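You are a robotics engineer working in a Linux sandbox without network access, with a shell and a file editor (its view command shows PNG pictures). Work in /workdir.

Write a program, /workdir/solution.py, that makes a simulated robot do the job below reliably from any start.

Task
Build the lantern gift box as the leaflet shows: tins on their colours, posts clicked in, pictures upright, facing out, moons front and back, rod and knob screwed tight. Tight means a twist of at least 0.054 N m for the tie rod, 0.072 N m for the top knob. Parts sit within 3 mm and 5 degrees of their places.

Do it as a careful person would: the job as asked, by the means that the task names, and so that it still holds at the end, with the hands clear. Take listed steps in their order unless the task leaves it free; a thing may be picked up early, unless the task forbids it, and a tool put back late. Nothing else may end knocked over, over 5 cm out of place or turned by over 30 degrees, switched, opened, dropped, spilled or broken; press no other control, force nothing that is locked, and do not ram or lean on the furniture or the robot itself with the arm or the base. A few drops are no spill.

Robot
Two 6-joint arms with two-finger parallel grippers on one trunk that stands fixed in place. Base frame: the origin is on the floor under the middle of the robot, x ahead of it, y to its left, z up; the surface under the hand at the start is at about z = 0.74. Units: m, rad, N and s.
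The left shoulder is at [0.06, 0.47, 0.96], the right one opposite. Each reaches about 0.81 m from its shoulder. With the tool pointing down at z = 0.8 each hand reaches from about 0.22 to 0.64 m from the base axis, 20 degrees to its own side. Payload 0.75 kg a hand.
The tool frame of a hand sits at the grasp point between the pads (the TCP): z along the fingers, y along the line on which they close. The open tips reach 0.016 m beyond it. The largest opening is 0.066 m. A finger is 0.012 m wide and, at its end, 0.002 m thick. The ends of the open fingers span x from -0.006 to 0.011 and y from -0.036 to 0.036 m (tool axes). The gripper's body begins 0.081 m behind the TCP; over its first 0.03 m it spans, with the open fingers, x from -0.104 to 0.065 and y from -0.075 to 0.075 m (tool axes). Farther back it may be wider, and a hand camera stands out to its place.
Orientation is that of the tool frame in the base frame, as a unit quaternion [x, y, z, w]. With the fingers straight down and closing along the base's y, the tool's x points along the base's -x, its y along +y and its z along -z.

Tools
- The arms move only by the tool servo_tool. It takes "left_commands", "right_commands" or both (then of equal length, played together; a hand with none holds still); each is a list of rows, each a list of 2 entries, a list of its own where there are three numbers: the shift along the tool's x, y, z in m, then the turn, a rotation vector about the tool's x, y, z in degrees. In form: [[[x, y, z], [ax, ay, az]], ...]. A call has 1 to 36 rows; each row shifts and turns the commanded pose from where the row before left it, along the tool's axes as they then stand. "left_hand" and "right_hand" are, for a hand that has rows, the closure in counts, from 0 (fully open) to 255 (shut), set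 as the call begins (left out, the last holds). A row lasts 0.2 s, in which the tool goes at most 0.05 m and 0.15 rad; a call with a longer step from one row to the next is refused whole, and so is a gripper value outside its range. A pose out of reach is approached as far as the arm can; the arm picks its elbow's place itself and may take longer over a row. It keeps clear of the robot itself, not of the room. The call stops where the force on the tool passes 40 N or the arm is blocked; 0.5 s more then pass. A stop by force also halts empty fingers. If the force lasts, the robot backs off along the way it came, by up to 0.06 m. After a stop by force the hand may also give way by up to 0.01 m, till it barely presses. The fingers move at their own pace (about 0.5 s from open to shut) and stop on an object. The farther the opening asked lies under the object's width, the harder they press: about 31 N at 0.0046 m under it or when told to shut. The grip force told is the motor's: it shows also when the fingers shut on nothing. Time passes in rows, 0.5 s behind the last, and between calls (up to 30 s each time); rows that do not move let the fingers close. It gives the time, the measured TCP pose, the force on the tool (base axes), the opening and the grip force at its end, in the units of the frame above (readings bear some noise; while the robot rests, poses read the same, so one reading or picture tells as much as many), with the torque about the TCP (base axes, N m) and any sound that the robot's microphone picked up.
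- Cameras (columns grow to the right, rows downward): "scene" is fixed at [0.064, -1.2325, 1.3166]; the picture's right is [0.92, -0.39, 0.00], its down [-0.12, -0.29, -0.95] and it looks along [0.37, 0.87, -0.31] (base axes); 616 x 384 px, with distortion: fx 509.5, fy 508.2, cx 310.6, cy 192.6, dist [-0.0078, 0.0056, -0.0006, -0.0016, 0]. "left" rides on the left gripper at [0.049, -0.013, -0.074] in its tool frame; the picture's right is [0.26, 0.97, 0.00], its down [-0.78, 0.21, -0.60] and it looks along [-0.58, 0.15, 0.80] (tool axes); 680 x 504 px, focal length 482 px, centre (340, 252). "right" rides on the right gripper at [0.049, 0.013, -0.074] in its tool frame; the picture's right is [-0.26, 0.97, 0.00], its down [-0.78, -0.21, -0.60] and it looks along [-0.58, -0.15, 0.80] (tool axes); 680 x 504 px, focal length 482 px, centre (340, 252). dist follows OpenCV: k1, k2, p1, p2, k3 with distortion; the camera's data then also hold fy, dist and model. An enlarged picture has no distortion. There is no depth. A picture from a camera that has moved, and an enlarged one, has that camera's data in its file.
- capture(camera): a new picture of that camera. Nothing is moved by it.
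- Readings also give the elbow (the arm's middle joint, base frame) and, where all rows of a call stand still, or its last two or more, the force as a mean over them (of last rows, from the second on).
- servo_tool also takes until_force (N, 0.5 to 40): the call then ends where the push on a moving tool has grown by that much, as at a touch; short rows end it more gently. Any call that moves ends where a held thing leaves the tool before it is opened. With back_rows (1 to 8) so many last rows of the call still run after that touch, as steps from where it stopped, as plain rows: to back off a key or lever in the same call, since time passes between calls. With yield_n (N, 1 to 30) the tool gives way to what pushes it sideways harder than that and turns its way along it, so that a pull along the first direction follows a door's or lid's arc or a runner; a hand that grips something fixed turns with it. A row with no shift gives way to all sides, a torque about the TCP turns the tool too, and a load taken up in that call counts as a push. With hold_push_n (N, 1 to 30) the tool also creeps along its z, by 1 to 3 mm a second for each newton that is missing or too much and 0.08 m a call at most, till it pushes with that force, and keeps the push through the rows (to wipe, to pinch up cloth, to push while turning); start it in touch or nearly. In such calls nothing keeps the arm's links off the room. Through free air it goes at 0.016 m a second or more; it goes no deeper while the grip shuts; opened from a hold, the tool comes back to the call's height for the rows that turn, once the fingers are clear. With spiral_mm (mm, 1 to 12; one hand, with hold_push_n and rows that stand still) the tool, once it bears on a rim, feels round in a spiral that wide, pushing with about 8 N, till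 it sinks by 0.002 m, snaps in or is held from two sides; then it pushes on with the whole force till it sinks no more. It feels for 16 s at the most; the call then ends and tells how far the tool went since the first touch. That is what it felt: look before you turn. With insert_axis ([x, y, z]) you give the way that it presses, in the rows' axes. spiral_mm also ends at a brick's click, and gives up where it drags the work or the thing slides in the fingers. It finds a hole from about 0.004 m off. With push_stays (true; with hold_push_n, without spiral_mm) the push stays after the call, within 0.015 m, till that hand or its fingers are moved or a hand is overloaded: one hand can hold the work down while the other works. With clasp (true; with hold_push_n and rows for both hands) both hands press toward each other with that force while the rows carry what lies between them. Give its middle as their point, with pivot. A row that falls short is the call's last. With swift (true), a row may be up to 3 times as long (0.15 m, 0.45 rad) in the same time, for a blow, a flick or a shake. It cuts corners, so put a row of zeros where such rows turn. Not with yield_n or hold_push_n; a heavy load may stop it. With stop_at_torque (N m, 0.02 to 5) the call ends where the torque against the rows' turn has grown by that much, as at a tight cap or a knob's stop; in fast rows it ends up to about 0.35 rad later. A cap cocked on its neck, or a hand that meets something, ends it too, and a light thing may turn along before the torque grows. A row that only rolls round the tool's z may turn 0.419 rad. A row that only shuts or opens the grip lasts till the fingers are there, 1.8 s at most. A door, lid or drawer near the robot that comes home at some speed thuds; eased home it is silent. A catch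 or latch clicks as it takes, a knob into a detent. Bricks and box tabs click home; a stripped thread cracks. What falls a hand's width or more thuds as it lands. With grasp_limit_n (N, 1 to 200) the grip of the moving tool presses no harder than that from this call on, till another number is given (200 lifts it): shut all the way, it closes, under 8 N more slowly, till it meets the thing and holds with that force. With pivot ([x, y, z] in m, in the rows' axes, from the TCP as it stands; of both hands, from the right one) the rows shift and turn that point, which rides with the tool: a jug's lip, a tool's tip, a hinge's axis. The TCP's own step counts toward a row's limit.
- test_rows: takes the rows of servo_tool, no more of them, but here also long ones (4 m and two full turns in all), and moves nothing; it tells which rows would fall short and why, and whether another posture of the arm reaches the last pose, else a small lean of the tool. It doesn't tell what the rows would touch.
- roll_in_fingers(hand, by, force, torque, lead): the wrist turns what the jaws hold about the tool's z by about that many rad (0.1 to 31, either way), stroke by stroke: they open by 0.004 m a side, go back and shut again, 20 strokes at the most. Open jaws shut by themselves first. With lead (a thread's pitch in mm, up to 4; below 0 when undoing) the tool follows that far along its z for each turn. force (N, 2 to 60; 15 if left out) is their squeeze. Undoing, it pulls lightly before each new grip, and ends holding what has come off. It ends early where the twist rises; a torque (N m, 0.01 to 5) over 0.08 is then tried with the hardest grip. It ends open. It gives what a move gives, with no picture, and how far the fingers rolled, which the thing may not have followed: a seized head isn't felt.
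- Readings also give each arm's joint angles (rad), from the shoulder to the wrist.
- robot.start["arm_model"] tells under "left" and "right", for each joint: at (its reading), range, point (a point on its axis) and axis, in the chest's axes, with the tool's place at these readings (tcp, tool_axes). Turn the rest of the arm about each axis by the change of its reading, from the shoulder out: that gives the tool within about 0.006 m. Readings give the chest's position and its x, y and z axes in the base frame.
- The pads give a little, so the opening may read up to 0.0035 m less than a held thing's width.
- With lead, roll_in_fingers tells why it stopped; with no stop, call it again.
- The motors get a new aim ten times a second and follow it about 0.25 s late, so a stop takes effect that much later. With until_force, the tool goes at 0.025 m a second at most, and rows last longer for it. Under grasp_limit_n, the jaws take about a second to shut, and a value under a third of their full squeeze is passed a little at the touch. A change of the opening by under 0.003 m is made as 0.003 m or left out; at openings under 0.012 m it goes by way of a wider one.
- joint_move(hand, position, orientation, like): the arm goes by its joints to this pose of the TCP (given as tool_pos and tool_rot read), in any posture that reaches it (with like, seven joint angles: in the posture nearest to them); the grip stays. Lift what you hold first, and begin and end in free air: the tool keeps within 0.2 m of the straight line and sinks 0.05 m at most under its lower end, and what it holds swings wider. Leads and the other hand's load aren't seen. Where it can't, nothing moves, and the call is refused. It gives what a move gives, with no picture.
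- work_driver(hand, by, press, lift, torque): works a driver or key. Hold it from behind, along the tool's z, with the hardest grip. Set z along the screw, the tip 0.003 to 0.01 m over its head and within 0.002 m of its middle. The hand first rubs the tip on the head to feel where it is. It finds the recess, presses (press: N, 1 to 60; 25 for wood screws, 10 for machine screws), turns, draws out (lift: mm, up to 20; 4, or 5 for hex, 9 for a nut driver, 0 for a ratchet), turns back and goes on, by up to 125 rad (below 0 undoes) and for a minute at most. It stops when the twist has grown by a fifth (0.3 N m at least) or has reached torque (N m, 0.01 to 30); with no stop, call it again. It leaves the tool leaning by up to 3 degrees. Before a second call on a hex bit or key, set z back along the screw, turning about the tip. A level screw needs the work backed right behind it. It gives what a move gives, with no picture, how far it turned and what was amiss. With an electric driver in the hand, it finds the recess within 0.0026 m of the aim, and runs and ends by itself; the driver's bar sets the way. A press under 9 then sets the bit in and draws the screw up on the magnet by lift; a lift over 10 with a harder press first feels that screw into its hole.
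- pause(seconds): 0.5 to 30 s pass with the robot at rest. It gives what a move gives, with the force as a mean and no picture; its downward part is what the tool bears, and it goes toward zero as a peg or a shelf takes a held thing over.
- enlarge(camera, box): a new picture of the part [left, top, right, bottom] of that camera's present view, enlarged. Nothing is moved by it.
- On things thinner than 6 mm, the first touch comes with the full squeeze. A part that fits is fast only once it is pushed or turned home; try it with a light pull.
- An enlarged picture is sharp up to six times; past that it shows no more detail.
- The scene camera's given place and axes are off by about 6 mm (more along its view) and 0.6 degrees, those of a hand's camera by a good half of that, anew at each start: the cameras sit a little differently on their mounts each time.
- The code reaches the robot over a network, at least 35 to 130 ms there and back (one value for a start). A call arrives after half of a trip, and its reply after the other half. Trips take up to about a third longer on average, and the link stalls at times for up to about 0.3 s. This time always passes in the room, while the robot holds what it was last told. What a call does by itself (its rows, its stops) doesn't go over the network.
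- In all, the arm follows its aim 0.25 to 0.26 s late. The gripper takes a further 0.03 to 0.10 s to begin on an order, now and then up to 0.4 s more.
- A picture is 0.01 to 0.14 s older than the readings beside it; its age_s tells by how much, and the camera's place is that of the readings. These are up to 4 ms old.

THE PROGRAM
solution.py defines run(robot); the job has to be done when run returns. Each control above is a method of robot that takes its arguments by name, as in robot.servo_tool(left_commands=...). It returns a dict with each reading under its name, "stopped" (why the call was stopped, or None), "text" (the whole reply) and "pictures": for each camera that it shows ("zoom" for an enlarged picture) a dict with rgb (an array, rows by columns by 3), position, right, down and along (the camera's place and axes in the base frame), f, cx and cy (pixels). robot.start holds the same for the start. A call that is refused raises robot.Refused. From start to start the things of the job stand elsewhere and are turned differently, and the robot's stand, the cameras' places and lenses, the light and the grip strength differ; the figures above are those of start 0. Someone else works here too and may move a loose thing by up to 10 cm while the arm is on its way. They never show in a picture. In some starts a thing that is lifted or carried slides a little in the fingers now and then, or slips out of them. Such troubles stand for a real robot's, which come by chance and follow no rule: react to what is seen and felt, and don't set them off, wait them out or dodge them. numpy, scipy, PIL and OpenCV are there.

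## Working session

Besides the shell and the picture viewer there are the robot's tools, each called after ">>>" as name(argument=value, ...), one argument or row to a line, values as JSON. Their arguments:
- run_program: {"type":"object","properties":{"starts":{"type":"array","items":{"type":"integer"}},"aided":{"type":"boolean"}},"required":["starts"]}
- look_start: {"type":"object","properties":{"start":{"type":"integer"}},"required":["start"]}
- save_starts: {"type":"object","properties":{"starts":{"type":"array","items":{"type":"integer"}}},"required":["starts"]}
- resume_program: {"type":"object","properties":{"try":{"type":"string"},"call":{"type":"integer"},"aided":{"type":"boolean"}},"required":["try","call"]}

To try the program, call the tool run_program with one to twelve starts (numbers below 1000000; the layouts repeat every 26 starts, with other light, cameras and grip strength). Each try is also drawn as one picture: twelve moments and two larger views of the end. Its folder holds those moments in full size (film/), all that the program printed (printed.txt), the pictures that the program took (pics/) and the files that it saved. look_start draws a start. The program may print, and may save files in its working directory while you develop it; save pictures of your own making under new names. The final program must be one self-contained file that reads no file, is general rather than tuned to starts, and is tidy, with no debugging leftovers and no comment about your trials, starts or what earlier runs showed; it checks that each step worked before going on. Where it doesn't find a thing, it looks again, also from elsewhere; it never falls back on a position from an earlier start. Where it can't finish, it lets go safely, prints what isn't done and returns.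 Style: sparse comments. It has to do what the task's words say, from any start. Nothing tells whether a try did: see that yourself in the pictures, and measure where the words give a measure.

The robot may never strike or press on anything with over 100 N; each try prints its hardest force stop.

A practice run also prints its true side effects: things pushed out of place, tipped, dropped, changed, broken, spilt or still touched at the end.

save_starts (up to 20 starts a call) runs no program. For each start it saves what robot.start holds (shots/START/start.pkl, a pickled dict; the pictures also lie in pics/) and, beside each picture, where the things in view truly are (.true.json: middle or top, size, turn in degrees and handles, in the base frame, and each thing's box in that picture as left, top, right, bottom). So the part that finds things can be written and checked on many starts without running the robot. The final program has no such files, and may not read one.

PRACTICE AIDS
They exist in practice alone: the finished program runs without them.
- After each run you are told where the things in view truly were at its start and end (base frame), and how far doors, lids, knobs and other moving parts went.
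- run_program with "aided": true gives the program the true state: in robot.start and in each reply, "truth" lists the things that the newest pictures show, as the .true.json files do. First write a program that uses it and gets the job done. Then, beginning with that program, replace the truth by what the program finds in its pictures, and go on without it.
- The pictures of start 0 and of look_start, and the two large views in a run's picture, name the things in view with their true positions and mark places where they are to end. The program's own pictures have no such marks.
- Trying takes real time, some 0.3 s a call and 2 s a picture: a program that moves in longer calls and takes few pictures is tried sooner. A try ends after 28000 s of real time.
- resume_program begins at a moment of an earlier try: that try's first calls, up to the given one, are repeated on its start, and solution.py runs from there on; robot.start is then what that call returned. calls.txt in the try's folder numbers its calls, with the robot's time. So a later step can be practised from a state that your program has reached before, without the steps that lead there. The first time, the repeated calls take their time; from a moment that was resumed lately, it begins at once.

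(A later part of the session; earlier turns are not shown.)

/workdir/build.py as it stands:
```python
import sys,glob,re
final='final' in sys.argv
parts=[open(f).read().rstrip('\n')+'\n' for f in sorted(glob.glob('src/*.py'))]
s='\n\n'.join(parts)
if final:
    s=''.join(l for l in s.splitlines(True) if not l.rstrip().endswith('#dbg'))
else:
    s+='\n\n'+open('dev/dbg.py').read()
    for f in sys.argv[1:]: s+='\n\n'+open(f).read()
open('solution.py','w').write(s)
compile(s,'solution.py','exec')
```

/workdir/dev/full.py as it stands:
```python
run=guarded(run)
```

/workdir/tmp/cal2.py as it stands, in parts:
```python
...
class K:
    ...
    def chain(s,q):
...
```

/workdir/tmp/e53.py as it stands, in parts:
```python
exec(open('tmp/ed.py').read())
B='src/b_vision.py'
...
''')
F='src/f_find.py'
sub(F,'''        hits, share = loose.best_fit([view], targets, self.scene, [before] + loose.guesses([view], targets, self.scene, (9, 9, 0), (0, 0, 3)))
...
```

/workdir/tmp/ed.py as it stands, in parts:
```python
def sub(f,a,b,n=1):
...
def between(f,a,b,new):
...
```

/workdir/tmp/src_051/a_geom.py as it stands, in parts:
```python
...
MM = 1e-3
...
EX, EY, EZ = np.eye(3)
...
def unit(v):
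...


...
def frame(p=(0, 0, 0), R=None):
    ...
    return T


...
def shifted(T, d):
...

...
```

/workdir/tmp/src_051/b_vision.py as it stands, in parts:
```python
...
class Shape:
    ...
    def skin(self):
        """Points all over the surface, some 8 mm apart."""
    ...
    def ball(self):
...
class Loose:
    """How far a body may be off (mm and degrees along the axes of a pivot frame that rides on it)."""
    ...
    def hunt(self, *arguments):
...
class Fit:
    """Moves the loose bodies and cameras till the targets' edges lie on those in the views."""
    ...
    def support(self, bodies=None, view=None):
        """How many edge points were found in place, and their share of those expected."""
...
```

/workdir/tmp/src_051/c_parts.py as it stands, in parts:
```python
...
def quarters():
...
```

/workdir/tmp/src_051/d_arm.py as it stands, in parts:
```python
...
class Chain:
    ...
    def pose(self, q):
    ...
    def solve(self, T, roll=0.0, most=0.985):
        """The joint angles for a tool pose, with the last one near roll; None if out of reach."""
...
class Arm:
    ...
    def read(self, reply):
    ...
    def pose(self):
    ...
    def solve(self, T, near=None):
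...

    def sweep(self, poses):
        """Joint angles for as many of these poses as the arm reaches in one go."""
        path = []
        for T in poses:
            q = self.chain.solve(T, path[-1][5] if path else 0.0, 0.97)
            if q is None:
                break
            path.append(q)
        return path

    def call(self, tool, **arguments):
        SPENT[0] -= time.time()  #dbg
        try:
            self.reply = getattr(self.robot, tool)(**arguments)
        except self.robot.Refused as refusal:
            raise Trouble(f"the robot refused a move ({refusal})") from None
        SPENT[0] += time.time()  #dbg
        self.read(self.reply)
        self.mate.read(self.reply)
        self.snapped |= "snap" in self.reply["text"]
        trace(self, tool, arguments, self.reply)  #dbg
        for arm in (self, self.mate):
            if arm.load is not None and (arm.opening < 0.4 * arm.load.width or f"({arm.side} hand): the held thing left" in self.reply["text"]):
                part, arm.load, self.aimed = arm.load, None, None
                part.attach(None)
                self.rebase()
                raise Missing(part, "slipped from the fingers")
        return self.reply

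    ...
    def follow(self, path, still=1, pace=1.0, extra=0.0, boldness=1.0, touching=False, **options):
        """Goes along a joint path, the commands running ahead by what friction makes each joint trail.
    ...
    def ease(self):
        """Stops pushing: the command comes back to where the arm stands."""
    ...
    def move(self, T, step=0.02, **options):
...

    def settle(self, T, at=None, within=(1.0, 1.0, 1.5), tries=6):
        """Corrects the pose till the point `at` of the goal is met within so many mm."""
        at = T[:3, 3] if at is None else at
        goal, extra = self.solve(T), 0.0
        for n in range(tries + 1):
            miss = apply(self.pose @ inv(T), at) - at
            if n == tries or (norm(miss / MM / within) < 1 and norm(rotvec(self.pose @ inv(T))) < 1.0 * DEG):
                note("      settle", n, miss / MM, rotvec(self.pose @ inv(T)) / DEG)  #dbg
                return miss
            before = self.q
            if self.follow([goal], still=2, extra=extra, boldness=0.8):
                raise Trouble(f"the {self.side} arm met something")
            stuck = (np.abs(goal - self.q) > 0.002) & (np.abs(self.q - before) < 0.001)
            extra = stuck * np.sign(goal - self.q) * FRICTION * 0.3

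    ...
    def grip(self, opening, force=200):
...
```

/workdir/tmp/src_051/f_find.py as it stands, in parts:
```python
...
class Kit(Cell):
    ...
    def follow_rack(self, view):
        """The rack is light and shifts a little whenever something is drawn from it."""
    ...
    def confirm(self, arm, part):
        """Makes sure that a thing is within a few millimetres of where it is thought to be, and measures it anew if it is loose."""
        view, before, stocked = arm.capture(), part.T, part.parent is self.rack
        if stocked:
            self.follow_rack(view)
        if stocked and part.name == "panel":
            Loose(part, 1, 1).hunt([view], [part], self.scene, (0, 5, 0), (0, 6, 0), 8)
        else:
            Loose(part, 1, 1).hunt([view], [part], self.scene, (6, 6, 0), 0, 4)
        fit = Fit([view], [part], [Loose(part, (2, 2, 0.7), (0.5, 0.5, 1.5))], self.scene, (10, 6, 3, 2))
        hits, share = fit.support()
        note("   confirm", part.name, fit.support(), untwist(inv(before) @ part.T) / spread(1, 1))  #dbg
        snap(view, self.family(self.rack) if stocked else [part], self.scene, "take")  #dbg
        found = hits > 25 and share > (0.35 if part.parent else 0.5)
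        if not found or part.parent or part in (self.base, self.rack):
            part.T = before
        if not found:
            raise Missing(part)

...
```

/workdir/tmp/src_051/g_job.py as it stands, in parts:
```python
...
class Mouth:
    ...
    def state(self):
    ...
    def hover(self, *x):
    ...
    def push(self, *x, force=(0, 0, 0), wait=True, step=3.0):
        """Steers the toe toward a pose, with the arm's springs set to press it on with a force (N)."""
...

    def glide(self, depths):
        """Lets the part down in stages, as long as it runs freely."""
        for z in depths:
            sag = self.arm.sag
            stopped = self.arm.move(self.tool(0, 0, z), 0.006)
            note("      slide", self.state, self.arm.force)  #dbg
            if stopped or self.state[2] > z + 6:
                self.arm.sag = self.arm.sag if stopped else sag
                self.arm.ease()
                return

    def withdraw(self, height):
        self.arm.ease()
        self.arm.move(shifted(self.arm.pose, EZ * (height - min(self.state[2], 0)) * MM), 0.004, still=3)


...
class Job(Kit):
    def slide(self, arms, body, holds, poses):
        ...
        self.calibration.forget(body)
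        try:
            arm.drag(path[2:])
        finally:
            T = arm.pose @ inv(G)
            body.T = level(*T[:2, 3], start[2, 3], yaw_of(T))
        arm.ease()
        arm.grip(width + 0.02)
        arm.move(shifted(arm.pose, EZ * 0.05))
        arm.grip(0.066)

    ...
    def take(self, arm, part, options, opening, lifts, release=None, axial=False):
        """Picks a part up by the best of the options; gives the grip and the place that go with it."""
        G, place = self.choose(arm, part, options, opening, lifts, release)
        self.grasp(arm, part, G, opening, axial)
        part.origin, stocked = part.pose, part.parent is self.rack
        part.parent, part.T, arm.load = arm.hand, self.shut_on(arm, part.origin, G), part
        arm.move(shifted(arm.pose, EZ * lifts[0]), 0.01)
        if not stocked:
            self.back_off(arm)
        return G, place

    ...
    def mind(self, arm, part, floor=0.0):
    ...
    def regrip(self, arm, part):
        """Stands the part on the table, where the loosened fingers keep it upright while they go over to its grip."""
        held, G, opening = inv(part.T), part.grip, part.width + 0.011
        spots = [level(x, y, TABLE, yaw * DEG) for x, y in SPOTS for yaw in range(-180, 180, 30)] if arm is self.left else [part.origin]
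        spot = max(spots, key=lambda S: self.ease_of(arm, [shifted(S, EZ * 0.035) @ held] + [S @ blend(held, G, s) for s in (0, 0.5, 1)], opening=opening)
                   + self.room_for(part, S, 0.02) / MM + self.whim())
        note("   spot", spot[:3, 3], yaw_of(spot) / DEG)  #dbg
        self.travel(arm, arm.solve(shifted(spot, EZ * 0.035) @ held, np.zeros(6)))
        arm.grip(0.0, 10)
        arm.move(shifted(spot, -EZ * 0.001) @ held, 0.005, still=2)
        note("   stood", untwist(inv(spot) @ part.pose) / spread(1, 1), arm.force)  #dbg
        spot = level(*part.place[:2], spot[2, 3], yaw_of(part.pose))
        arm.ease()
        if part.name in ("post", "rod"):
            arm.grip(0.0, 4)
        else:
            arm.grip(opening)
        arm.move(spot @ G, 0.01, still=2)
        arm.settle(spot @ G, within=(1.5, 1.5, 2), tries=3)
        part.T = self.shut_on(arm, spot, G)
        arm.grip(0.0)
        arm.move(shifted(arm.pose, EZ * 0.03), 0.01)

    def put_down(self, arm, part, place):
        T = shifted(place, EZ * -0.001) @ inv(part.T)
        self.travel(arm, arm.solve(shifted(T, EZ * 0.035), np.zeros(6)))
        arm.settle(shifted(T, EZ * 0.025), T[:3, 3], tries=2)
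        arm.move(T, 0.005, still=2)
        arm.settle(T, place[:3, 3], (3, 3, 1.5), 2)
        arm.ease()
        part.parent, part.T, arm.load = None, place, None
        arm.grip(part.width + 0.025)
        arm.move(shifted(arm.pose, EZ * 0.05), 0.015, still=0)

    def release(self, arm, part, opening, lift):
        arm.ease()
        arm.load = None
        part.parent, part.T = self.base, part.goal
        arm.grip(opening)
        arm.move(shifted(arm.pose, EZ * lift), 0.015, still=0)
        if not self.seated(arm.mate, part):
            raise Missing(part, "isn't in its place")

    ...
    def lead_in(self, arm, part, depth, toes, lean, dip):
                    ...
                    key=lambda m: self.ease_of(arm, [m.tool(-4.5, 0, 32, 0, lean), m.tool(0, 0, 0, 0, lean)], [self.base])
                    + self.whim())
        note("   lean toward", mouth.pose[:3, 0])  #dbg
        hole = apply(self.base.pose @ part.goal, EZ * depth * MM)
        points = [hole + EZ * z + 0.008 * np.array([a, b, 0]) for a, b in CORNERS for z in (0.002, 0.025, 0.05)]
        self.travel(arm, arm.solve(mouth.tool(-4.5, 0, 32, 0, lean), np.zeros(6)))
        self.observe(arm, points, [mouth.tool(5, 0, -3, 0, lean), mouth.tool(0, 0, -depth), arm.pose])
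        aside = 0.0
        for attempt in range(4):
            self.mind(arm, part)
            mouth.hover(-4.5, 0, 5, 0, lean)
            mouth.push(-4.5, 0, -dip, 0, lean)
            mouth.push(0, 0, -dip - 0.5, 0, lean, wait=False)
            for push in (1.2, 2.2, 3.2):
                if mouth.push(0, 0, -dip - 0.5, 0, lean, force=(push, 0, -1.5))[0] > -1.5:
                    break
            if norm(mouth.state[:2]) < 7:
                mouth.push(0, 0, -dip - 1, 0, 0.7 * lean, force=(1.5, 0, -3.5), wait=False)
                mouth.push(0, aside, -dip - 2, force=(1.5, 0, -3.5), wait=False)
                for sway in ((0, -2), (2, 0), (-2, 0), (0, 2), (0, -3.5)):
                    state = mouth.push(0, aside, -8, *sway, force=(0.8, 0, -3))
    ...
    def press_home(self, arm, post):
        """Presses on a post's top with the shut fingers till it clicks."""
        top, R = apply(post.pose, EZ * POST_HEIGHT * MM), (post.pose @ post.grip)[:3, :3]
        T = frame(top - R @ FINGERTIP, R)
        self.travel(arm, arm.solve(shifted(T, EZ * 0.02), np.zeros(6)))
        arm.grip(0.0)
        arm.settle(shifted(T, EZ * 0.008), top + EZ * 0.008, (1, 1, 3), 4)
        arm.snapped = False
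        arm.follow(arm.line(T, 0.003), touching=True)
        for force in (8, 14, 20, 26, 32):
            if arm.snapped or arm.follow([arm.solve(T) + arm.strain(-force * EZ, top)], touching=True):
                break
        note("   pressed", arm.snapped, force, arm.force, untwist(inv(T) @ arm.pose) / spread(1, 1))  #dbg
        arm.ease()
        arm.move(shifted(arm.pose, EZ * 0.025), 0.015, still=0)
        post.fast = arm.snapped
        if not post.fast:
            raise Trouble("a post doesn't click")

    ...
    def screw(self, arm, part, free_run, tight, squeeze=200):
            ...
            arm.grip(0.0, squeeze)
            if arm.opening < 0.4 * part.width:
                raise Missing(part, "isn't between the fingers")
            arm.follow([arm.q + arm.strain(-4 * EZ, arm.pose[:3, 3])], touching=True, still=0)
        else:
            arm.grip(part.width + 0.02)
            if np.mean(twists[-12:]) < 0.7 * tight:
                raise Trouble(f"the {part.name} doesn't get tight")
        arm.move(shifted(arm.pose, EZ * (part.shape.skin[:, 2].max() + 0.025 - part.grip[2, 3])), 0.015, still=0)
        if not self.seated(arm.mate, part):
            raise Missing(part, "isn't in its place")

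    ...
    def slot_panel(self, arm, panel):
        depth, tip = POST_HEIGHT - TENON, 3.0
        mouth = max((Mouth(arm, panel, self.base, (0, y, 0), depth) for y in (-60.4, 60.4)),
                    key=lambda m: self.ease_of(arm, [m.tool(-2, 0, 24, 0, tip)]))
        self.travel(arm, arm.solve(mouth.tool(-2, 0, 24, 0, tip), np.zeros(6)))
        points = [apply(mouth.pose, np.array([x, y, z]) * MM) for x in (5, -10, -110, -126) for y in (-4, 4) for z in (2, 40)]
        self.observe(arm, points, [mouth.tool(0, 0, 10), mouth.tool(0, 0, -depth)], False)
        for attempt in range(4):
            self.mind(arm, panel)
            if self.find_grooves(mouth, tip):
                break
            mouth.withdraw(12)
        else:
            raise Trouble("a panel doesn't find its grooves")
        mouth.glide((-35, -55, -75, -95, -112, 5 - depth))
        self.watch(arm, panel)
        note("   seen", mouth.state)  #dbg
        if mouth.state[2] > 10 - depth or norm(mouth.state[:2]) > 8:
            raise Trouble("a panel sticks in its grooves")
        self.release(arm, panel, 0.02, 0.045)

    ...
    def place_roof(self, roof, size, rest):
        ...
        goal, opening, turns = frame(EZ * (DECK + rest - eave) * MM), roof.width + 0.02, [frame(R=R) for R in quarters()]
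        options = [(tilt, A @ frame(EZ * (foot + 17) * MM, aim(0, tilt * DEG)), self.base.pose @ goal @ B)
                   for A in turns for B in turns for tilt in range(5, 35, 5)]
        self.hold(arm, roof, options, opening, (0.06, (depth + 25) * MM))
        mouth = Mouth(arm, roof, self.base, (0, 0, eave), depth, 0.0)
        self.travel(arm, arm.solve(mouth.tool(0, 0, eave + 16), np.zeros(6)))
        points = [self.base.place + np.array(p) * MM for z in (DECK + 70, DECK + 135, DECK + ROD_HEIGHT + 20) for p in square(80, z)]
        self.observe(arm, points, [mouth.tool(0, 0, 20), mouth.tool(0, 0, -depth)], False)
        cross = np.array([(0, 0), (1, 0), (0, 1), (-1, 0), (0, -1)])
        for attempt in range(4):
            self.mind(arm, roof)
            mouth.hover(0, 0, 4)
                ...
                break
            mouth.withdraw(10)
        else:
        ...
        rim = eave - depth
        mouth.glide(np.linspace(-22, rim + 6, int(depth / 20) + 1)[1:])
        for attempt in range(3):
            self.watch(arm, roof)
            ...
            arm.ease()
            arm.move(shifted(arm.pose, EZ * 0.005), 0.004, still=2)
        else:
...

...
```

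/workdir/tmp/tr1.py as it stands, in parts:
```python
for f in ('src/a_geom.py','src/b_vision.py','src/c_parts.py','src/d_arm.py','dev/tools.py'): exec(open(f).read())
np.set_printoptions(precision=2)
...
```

```bash
cd /workdir; python - <<'E'
exec(open('tmp/ed.py').read())
between('src/f_find.py','''            Loose(part, 1, 1).hunt([view], [part], self.scene, (6, 6, 0), 0, 4)''','        hits, share = fit.support()','''            Loose(part, 1, 1, middle).hunt([view], [part], self.scene, (6, 6, 0), 0, 4)
        fit = Fit([view], [part], [Loose(part, (2, 2, 0.7), (0.5, 0.5, 1.5 if part.pose[2, 2] > 0.9 else 5), middle)], self.scene, (10, 6, 3, 2))
''')
sub('src/f_find.py','''        if stocked:
            self.follow_rack(view)
''','''        if stocked:
            self.follow_rack(view)
        middle = frame(part.shape.ball[0], part.pose[:3, :3].T)
''')
between('src/d_arm.py','    def sweep(self','    def call(self','''    def sweep(self, poses, roll=0.0, most=0.97):
        """Joint angles for as many of these poses as the arm reaches in one go."""
        path = []
        for T in poses:
            q = self.chain.solve(T, path[-1][5] if path else roll, most)
            if q is None:
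                break
            path.append(q)
        return path

''')
sub('src/d_arm.py','''    def settle(self, T''','''    def lift(self, height, start=None, step=0.01, still=0):
        """Goes straight up from a pose, as far as the arm reaches."""
        start = self.pose if start is None else start
        heights = np.linspace(0, height, int(height / step) + 2)[1:]
        self.follow(self.sweep([shifted(start, EZ * h) for h in heights], self.q[5], 0.996), still=max(still, 1))

    def settle(self, T''')
between('src/g_job.py','    def release(self','        if not self.seated','''    def release(self, arm, part, opening, lift):
        T = arm.pose
        arm.ease()
        arm.load = None
        part.parent, part.T = self.base, part.goal
        arm.grip(opening)
        arm.lift(lift, T)
''')
sub('src/g_job.py','self.release(arm, panel, 0.02, 0.045)','self.release(arm, panel, 0.03, 0.05)')
sub('src/g_job.py','self.arm.move(shifted(self.arm.pose, EZ * (height - min(self.state[2], 0)) * MM), 0.004, still=3)','self.arm.lift((height - min(self.state[2], 0)) * MM, step=0.004, still=3)')
sub('src/g_job.py','arm.move(shifted(arm.pose, EZ * 0.05))','arm.lift(0.05)')
sub('src/g_job.py','arm.move(shifted(arm.pose, EZ * lifts[0]), 0.01)','arm.lift(lifts[0])')
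sub('src/g_job.py','arm.move(shifted(arm.pose, EZ * 0.03), 0.01)','arm.lift(0.03)')
sub('src/g_job.py','arm.move(shifted(arm.pose, EZ * 0.05), 0.015, still=0)','arm.lift(0.05)')
sub('src/g_job.py','arm.move(shifted(arm.pose, EZ * 0.025), 0.015, still=0)','arm.lift(0.025)')
sub('src/g_job.py','arm.move(shifted(arm.pose, EZ * (part.shape.skin[:, 2].max() + 0.025 - part.grip[2, 3])), 0.015, still=0)','arm.lift(part.shape.skin[:, 2].max() + 0.025 - part.grip[2, 3])')
sub('src/g_job.py','arm.move(shifted(arm.pose, EZ * 0.005), 0.004, still=2)','arm.lift(0.005, step=0.004, still=2)')
between('src/g_job.py','        cross = np.array([(0, 0)','            mouth.withdraw(10)','''        for attempt in range(4):
            self.mind(arm, roof)
            mouth.hover(0, 0, 4)
            if mouth.wiggle(-6, -3.5) and mouth.wiggle(-26, -21.5):
''')
sub('src/g_job.py','mouth.glide(np.linspace(-22, rim + 6,','mouth.glide(np.linspace(-26, rim + 6,')
sub('src/g_job.py','''    def glide(self''','''    def wiggle(self, z, enough):
        """Pushes down, and to all sides in turn, till the toe has sunk far enough."""
        back = -3 * unit(self.push(0, 0, z, force=(0, 0, -1.5))[:2])
        for R in (np.eye(3), *quarters()[1:], 1.7 * np.eye(3)):
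            if self.state[2] > enough:
                x, y = R[:2, :2] @ back
                self.push(x, y, z, force=(0.2 * x, 0.2 * y, -1.5))
        return self.state[2] <= enough

    def glide(self''')
E
grep -n "arm.move(shifted(arm.pose" src/*.py; grep -l "slipped\|held thing left" runs/*/log.txt; for f in $(grep -l "slipped\|held thing left" runs/*/log.txt); do grep -B5 -A4 -m1 "slipped\|held thing left" $f | cut -c1-200; echo; done
```

```text
runs/030_start0/log.txt
runs/044_start29/log.txt
runs/046_start48/log.txt
runs/047_start60/log.txt
runs/047_start66/log.txt
runs/047_start67/log.txt
runs/049_start29/log.txt
runs/049_start60/log.txt
runs/050_start70/log.txt
[424] [('[0.286, 0.0, 0.764]', -89.0, 3), ('[0.286, -0.006, 0.883]', -74.0, 3)]
[425] roll 0.7 lag x1000 14.0 [-0.21, -0.28, 0.16] [-7.2, 9.1, 4.1] 27.4 0.0 [ -9.68  -4.51 181.46] -2
[426] [('[0.282, -0.006, 0.769]', -85.0, 5), ('[0.284, -0.017, 0.886]', -71.0, 5)]
[427] roll 0.7 lag x1000 8.9 [-0.31, 0.25, 0.16] [3.0, -0.1, 5.6] 24.6 0.0 [  7.12   0.03 179.87] -42
[428] [('[0.284, -0.008, 0.767]', -87.0, 4), ('[0.284, -0.017, 0.885]', -72.0, 5)]
[429]     left servo_tool STOP stopped in row 4 (left hand): the held thing left the tool; the commanded pose is now the measured one 
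[429] roll 0.7 lag x1000 12.1 [0.2, 0.25, 0.05] [1.1, 0.3, -0.9] 24.0 0.0 [ 14.85   2.54 179.18] -82
[430] [('[0.293, -0.018, 0.767]', -96.0, 5), ('[0.283, -0.017, 0.885]', -81.0, 5)]
[431] roll 0.7 lag x1000 28.2 [0.14, 0.17, 0.23] [1.2, -0.7, -1.0] 24.2 0.0 [ 19.73   4.29 179.44] -121
[432] [('[0.292, -0.018, 0.769]', -96.0, 6), ('[0.28, -0.017, 0.886]', -81.0, 6)]

[108]    confirm tin (102, 0.8031496062992126) [ 0.33 -0.1   0.91  0.09 -0.04  0.  ]
[111]       settle 3 [2.48 0.47 1.32] [-0.13 -0.51  0.2 ]
[113]       settle 1 [-1.08 -0.62 -0.16] [-0.08  0.18 -0.02]
[114]    gripped 38.4 [ 0.04  0.04  0.05 -0.    0.01 -0.  ]
[115]    lean toward [0.03 1.   0.  ]
[117]     left servo_tool STOP stopped in row 17 (left hand): the held thing left the tool; the commanded pose is now the measured one heard: thud
[117] CRASH Traceback (most recent call last):
  File "solution.py", line 1978, in run
    try: f(robot)
         ~^^^^^^^

[592]       settle 1 [ 0.16 -0.98 -0.2 ] [-0.04 -0.16 -0.14]
[593]    gripped 10.399999999999999 [-0.08  0.23  0.25  0.14  0.05 -0.44]
[594]    grip 40 25 21
[594]    lifted 9.0 [ 1.6 -0.6 -4.7]
[595]    spot [0.29 0.28 0.74] 0.0
[596]     left servo_tool STOP stopped in row 4 (left hand): the held thing left the tool; the commanded pose is now the measured one 
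[596] CRASH Traceback (most recent call last):
  File "solution.py", line 2010, in run
    try: f(robot)
         ~^^^^^^^

[555]       settle 1 [-1.12  0.16 -3.41] [-0.19  0.2  -0.22]
[559]       settle 3 [ 0.75 -0.01 -0.36] [-0.01 -0.31 -0.13]
[560]    gripped 7.6 [ 0.09 -4.04  2.5   0.73 -0.19 -0.34]
[563]       settle 3 [-0.95 -0.87 -6.07] [0.11 0.32 0.19]
[563]       draw 8.399999999999999 [12.17 -4.18 -0.62]
[565]     left servo_tool STOP stopped in row 3 (left hand): the held thing left the tool; the commanded pose is now the measured one 
[565] CRASH Traceback (most recent call last):
  File "solution.py", line 2032, in run
    try: f(robot)
         ~^^^^^^^

[537]    gripped 11.799999999999999 [-0.6  -0.17  1.21 -0.05  0.22 -0.17]
[540]       settle 3 [ 1.04 -1.35  3.19] [-0.15 -0.26 -0.19]
[540]       draw 12.9 [ 8.29 -3.59 -0.05]
[542]       settle 2 [ 0.55  0.97 -2.89] [0.14 0.14 0.19]
[542]       draw 12.6 [ 9.78 -3.34 -2.88]
[543]     left servo_tool STOP stopped in row 3 (left hand): the held thing left the tool; the commanded pose is now the measured one 
[543] CRASH Traceback (most recent call last):
  File "solution.py", line 2032, in run
    try: f(robot)
         ~^^^^^^^

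[514]    gripped 7.199999999999999 [-0.12  0.32  0.21 -0.15 -0.11 -0.41]
[514]       settle 0 [-1.12 -0.37 -1.61] [-0.34 -0.26  0.13]
[514]       draw 7.199999999999999 [-2.93  0.03  0.9 ]
[516]       settle 2 [-0.16  0.78  2.64] [0.14 0.28 0.11]
[516]       draw 7.199999999999999 [-16.59   1.61  -1.  ]
[517]     left servo_tool STOP stopped in row 3 (left hand): the held thing left the tool; the commanded pose is now the measured one 
[517] CRASH Traceback (most recent call last):
  File "solution.py", line 2032, in run
    try: f(robot)
         ~^^^^^^^

[151]    seen [  0.06  -1.19 -10.18  -0.29   0.6    0.36]
[151] RETRY a tin doesn't sink into its well ['place_tin:1871']
[154]    spot [0.29 0.28 0.74] -90.0
[157]    stood [ 1.63  0.76 -0.42  0.09 -0.03  0.18] [ 0.88 -0.34  2.01]
[160]       settle 0 [ 0.47 -0.52  1.35] [ 0.1  -0.41 -0.37]
[161] RETRY the tin slipped from the fingers ['place_tin:1865', 'hold:1769', 'regrip:1799', 'grip:938', 'send:853', 'call:844']
[167]    viewpoint 0.95 False [[ 0.6  -0.07 -0.8 ]
 [ 0.27  0.27  1.13]]
[169]    candidate rack 0.44 [0.52 0.24 0.74] -6
[169]    sight left rack 980 0.74 [ 1.31  1.99 -0.42  0.04 -0.07  4.84]

[749]    choose large roof (17, 7.0, 24) pick z [ 0.17 -0.03 -0.99] at [ 0.   0.  46.9]
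[752]    confirm large roof (250, 0.8090614886731392) [ 0.12 -0.19  0.31 -0.01 -0.13 -0.06]
[755]       settle 3 [ 1.13 -1.38  1.64] [ 0.13 -0.1  -0.25]
[757]       settle 1 [-0.2   0.4  -0.01] [ 0.02 -0.25 -0.11]
[758]    gripped 43.2 [ 0.3   0.48 -0.19 -0.13  0.15  0.05]
[759]     right servo_tool STOP stopped in row 8 (right hand): the held thing left the tool; the commanded pose is now the measured one 
[759] RETRY the large roof slipped from the fingers ['place_roof:2068', 'hold:1766', 'take:1758', 'move:909', 'follow:877', 'send:853', 'call:844']
[765]    viewpoint 0.95 False [[ 0.72  0.11 -0.69]
 [ 0.24 -0.32  1.03]]
[767]    viewpoint 0.95 False [[ 0.68 -0.27 -0.69]

[548]       settle 3 [ 0.22 -2.52  2.98] [-0.03  0.   -0.25]
[550]       settle 1 [-0.57 -0.48 -0.26] [-0.03  0.15 -0.28]
[551]    gripped 2.0 [-0.62  0.76  0.47 -0.32 -0.07  0.13]
[552]    side [0.35 0.   0.77] [  0.   0. 112.] [-0.    0.57 -0.82]
[552]    spot [0.29 0.22 0.74] 90.0
[553]     left servo_tool STOP stopped in row 34 (left hand): the held thing left the tool; the commanded pose is now the measured one heard: thud
[553] RETRY the panel slipped from the fingers ['place_panel:2124', 'regrip:1846', 'travel:1192', 'follow:923', 'send:899', 'call:890']
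[559]    viewpoint 0.95 False [[ 0.58 -0.09 -0.81]
 [ 0.3   0.29  1.13]]
[561]    sight left rack 375 1.0 [-1.38  1.04  0.17 -0.21 -0.07  0.65]
```

View /workdir/runs/050_start70/film.png

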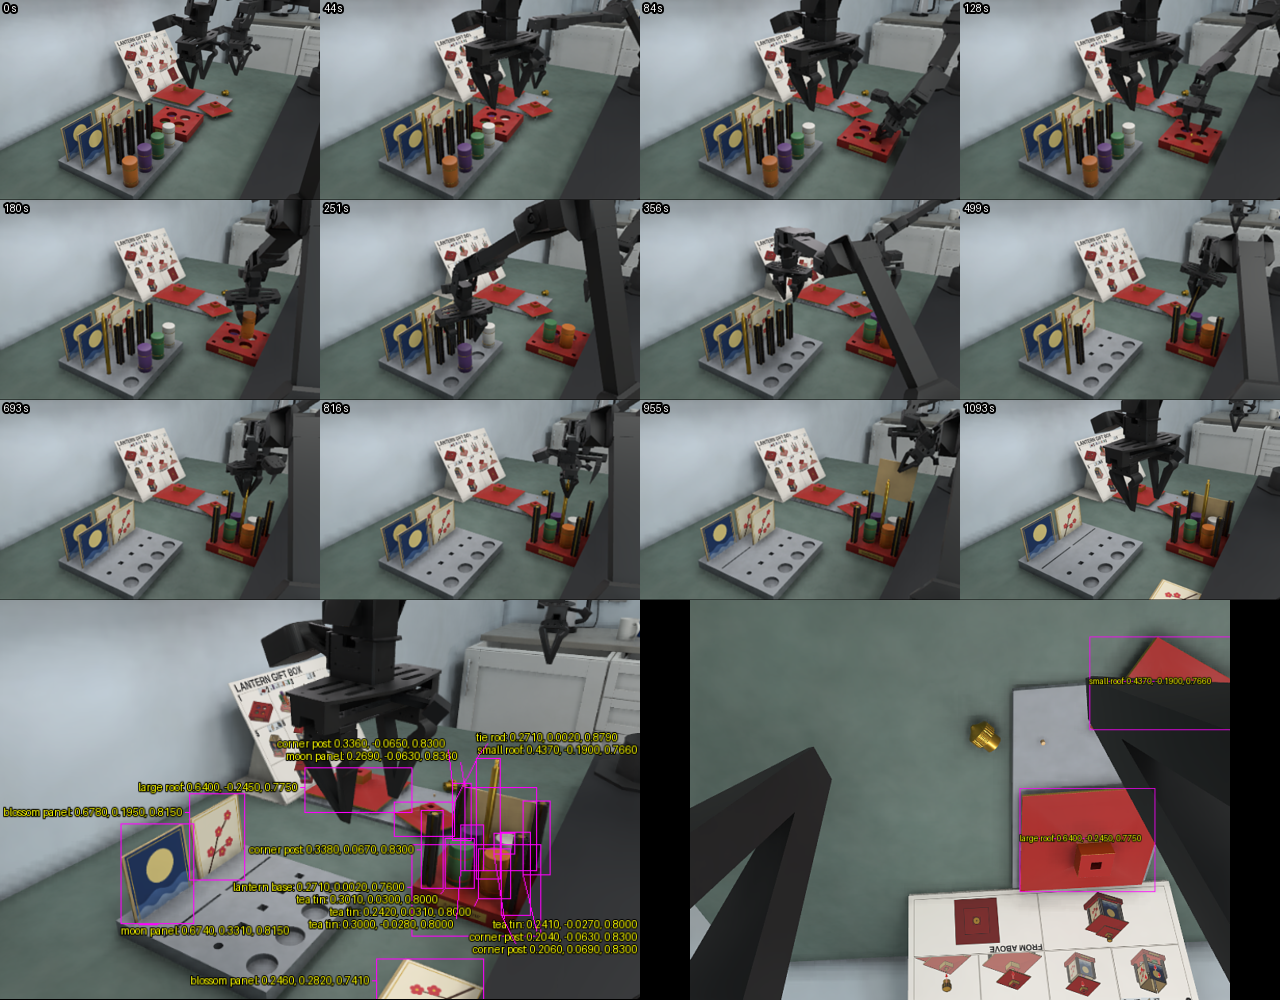

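```bash
cd /workdir; sed -i 's/    arm.move(shifted(arm.pose, EZ \* (part.shape.skin\[:, 2\].max() + 0.025 - part.grip\[2, 3\])), 0.015, still=0)/    arm.lift(part.shape.skin[:, 2].max() + 0.025 - part.grip[2, 3])/' dev/dry.py; python build.py dev/aided.py dev/full.py; (timeout 570 python dev/dry.py 3 6 > tmp/a0.txt 2>&1 &  timeout 570 python dev/dry.py 11 20 > tmp/a1.txt 2>&1; wait); cat tmp/a0.txt tmp/a1.txt; cat dev/dbg.py
```

```text
Traceback (most recent call last):
  File "/workdir/dev/dry.py", line 5, in <module>
    exec(compile(open(os.environ.get('SOL','/workdir/solution.py')).read(),'/workdir/solution.py','exec'))
         ~~~~~~~^^^^^^^^^^^^^^^^^^^^^^^^^^^^^^^^^^^^^^^^^^^^^^^^^^^^^^^^^^^^^^^^^^^^^^^^^^^^^^^^^^^^^^^^^
  File "/workdir/solution.py", line 2198
    mouth.withdraw(10)
    ^^^^^
IndentationError: expected an indented block after 'if' statement on line 2197
Traceback (most recent call last):
  File "/workdir/dev/dry.py", line 5, in <module>
    exec(compile(open(os.environ.get('SOL','/workdir/solution.py')).read(),'/workdir/solution.py','exec'))
         ~~~~~~~^^^^^^^^^^^^^^^^^^^^^^^^^^^^^^^^^^^^^^^^^^^^^^^^^^^^^^^^^^^^^^^^^^^^^^^^^^^^^^^^^^^^^^^^^
  File "/workdir/solution.py", line 2198
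    mouth.withdraw(10)
    ^^^^^
IndentationError: expected an indented block after 'if' statement on line 2197
import pickle, time, sys
np.set_printoptions(precision=2, suppress=True, linewidth=200)
LOG=open('log.txt','w'); CALLS=[0]; SPENT=[0,0]; TRACE=[]
def note(*a):
    print(f'[{CALLS[0]}]',*a,file=LOG); LOG.flush()
def trace(arm,tool,args,reply):
    CALLS[0]+=1
    TRACE.append((arm.side,tool,args,{k:v for k,v in reply.items() if k not in('pictures','truth')},arm.command.copy(),arm.reading.copy()))
    extra=[l for l in reply['text'].split('\n') if not l.startswith(('left_','right_','chest','time','left joints','right joints','truth','stops so far','stopped in'))]
    if reply['stopped'] or (extra and tool not in('capture','enlarge')): note('   ',arm.side,tool,'STOP' if reply['stopped'] else '',reply['stopped'] or '',' | '.join(extra)[:400])
SNAPS=[0]
def snap(view,bodies,scene,tag=''):
    im=view.rgb.copy()
    for b in bodies:
        if b.shape is None: continue
        P,n,c=view.edges(b,scene)
        if not len(P): continue
        uv=view.project(apply(b.pose,P)); sc=view.nearness(apply(b.pose,P)); o,ok=view.search(uv,n*sc[:,None],c,2); ok&=np.abs(o)<.9
        for u,k in zip(uv,ok): cv2.circle(im,(int(u[0]*16),int(u[1]*16)),11,(0,255,255) if k else (255,0,255),-1,cv2.LINE_AA,4)
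    SNAPS[0]+=1
    cv2.imwrite(f's{CALLS[0]:04d}_{SNAPS[0]}_{tag}.jpg',im[...,::-1],[1,92])
def truths(robot,name): return [t for t in robot.start['truth'] if t['name']==name]
def rod_truth(robot):
    if 'truth' not in robot.start: return ''
    r=robot.capture(camera='scene'); CALLS[0]+=1
    t={t['name']:t for t in r['truth']}
    b=t['lantern base']
    return [b['yaw']]+[(t[n]['centre'],round(wrap(t[n]['yaw']-b['yaw'],360))) for n in t if 'rod' in n or 'knob' in n]

def guarded(f):
    def run(robot):
        import traceback
        try: f(robot)
        except Exception: note('CRASH',traceback.format_exc()); print(traceback.format_exc().splitlines()[-1])
        note('END real',round(time.time()-T0),np.round(SPENT),'cpu',round(time.process_time()))
        pickle.dump(TRACE,open('trace.pkl','wb'))
    return runTraceback (most recent call last):
  File "/workdir/build.py", line 11, in <module>
    compile(s,'solution.py','exec')
    ~~~~~~~^^^^^^^^^^^^^^^^^^^^^^^^
  File "solution.py", line 2198
    mouth.withdraw(10)
    ^^^^^
IndentationError: expected an indented block after 'if' statement on line 2197
```

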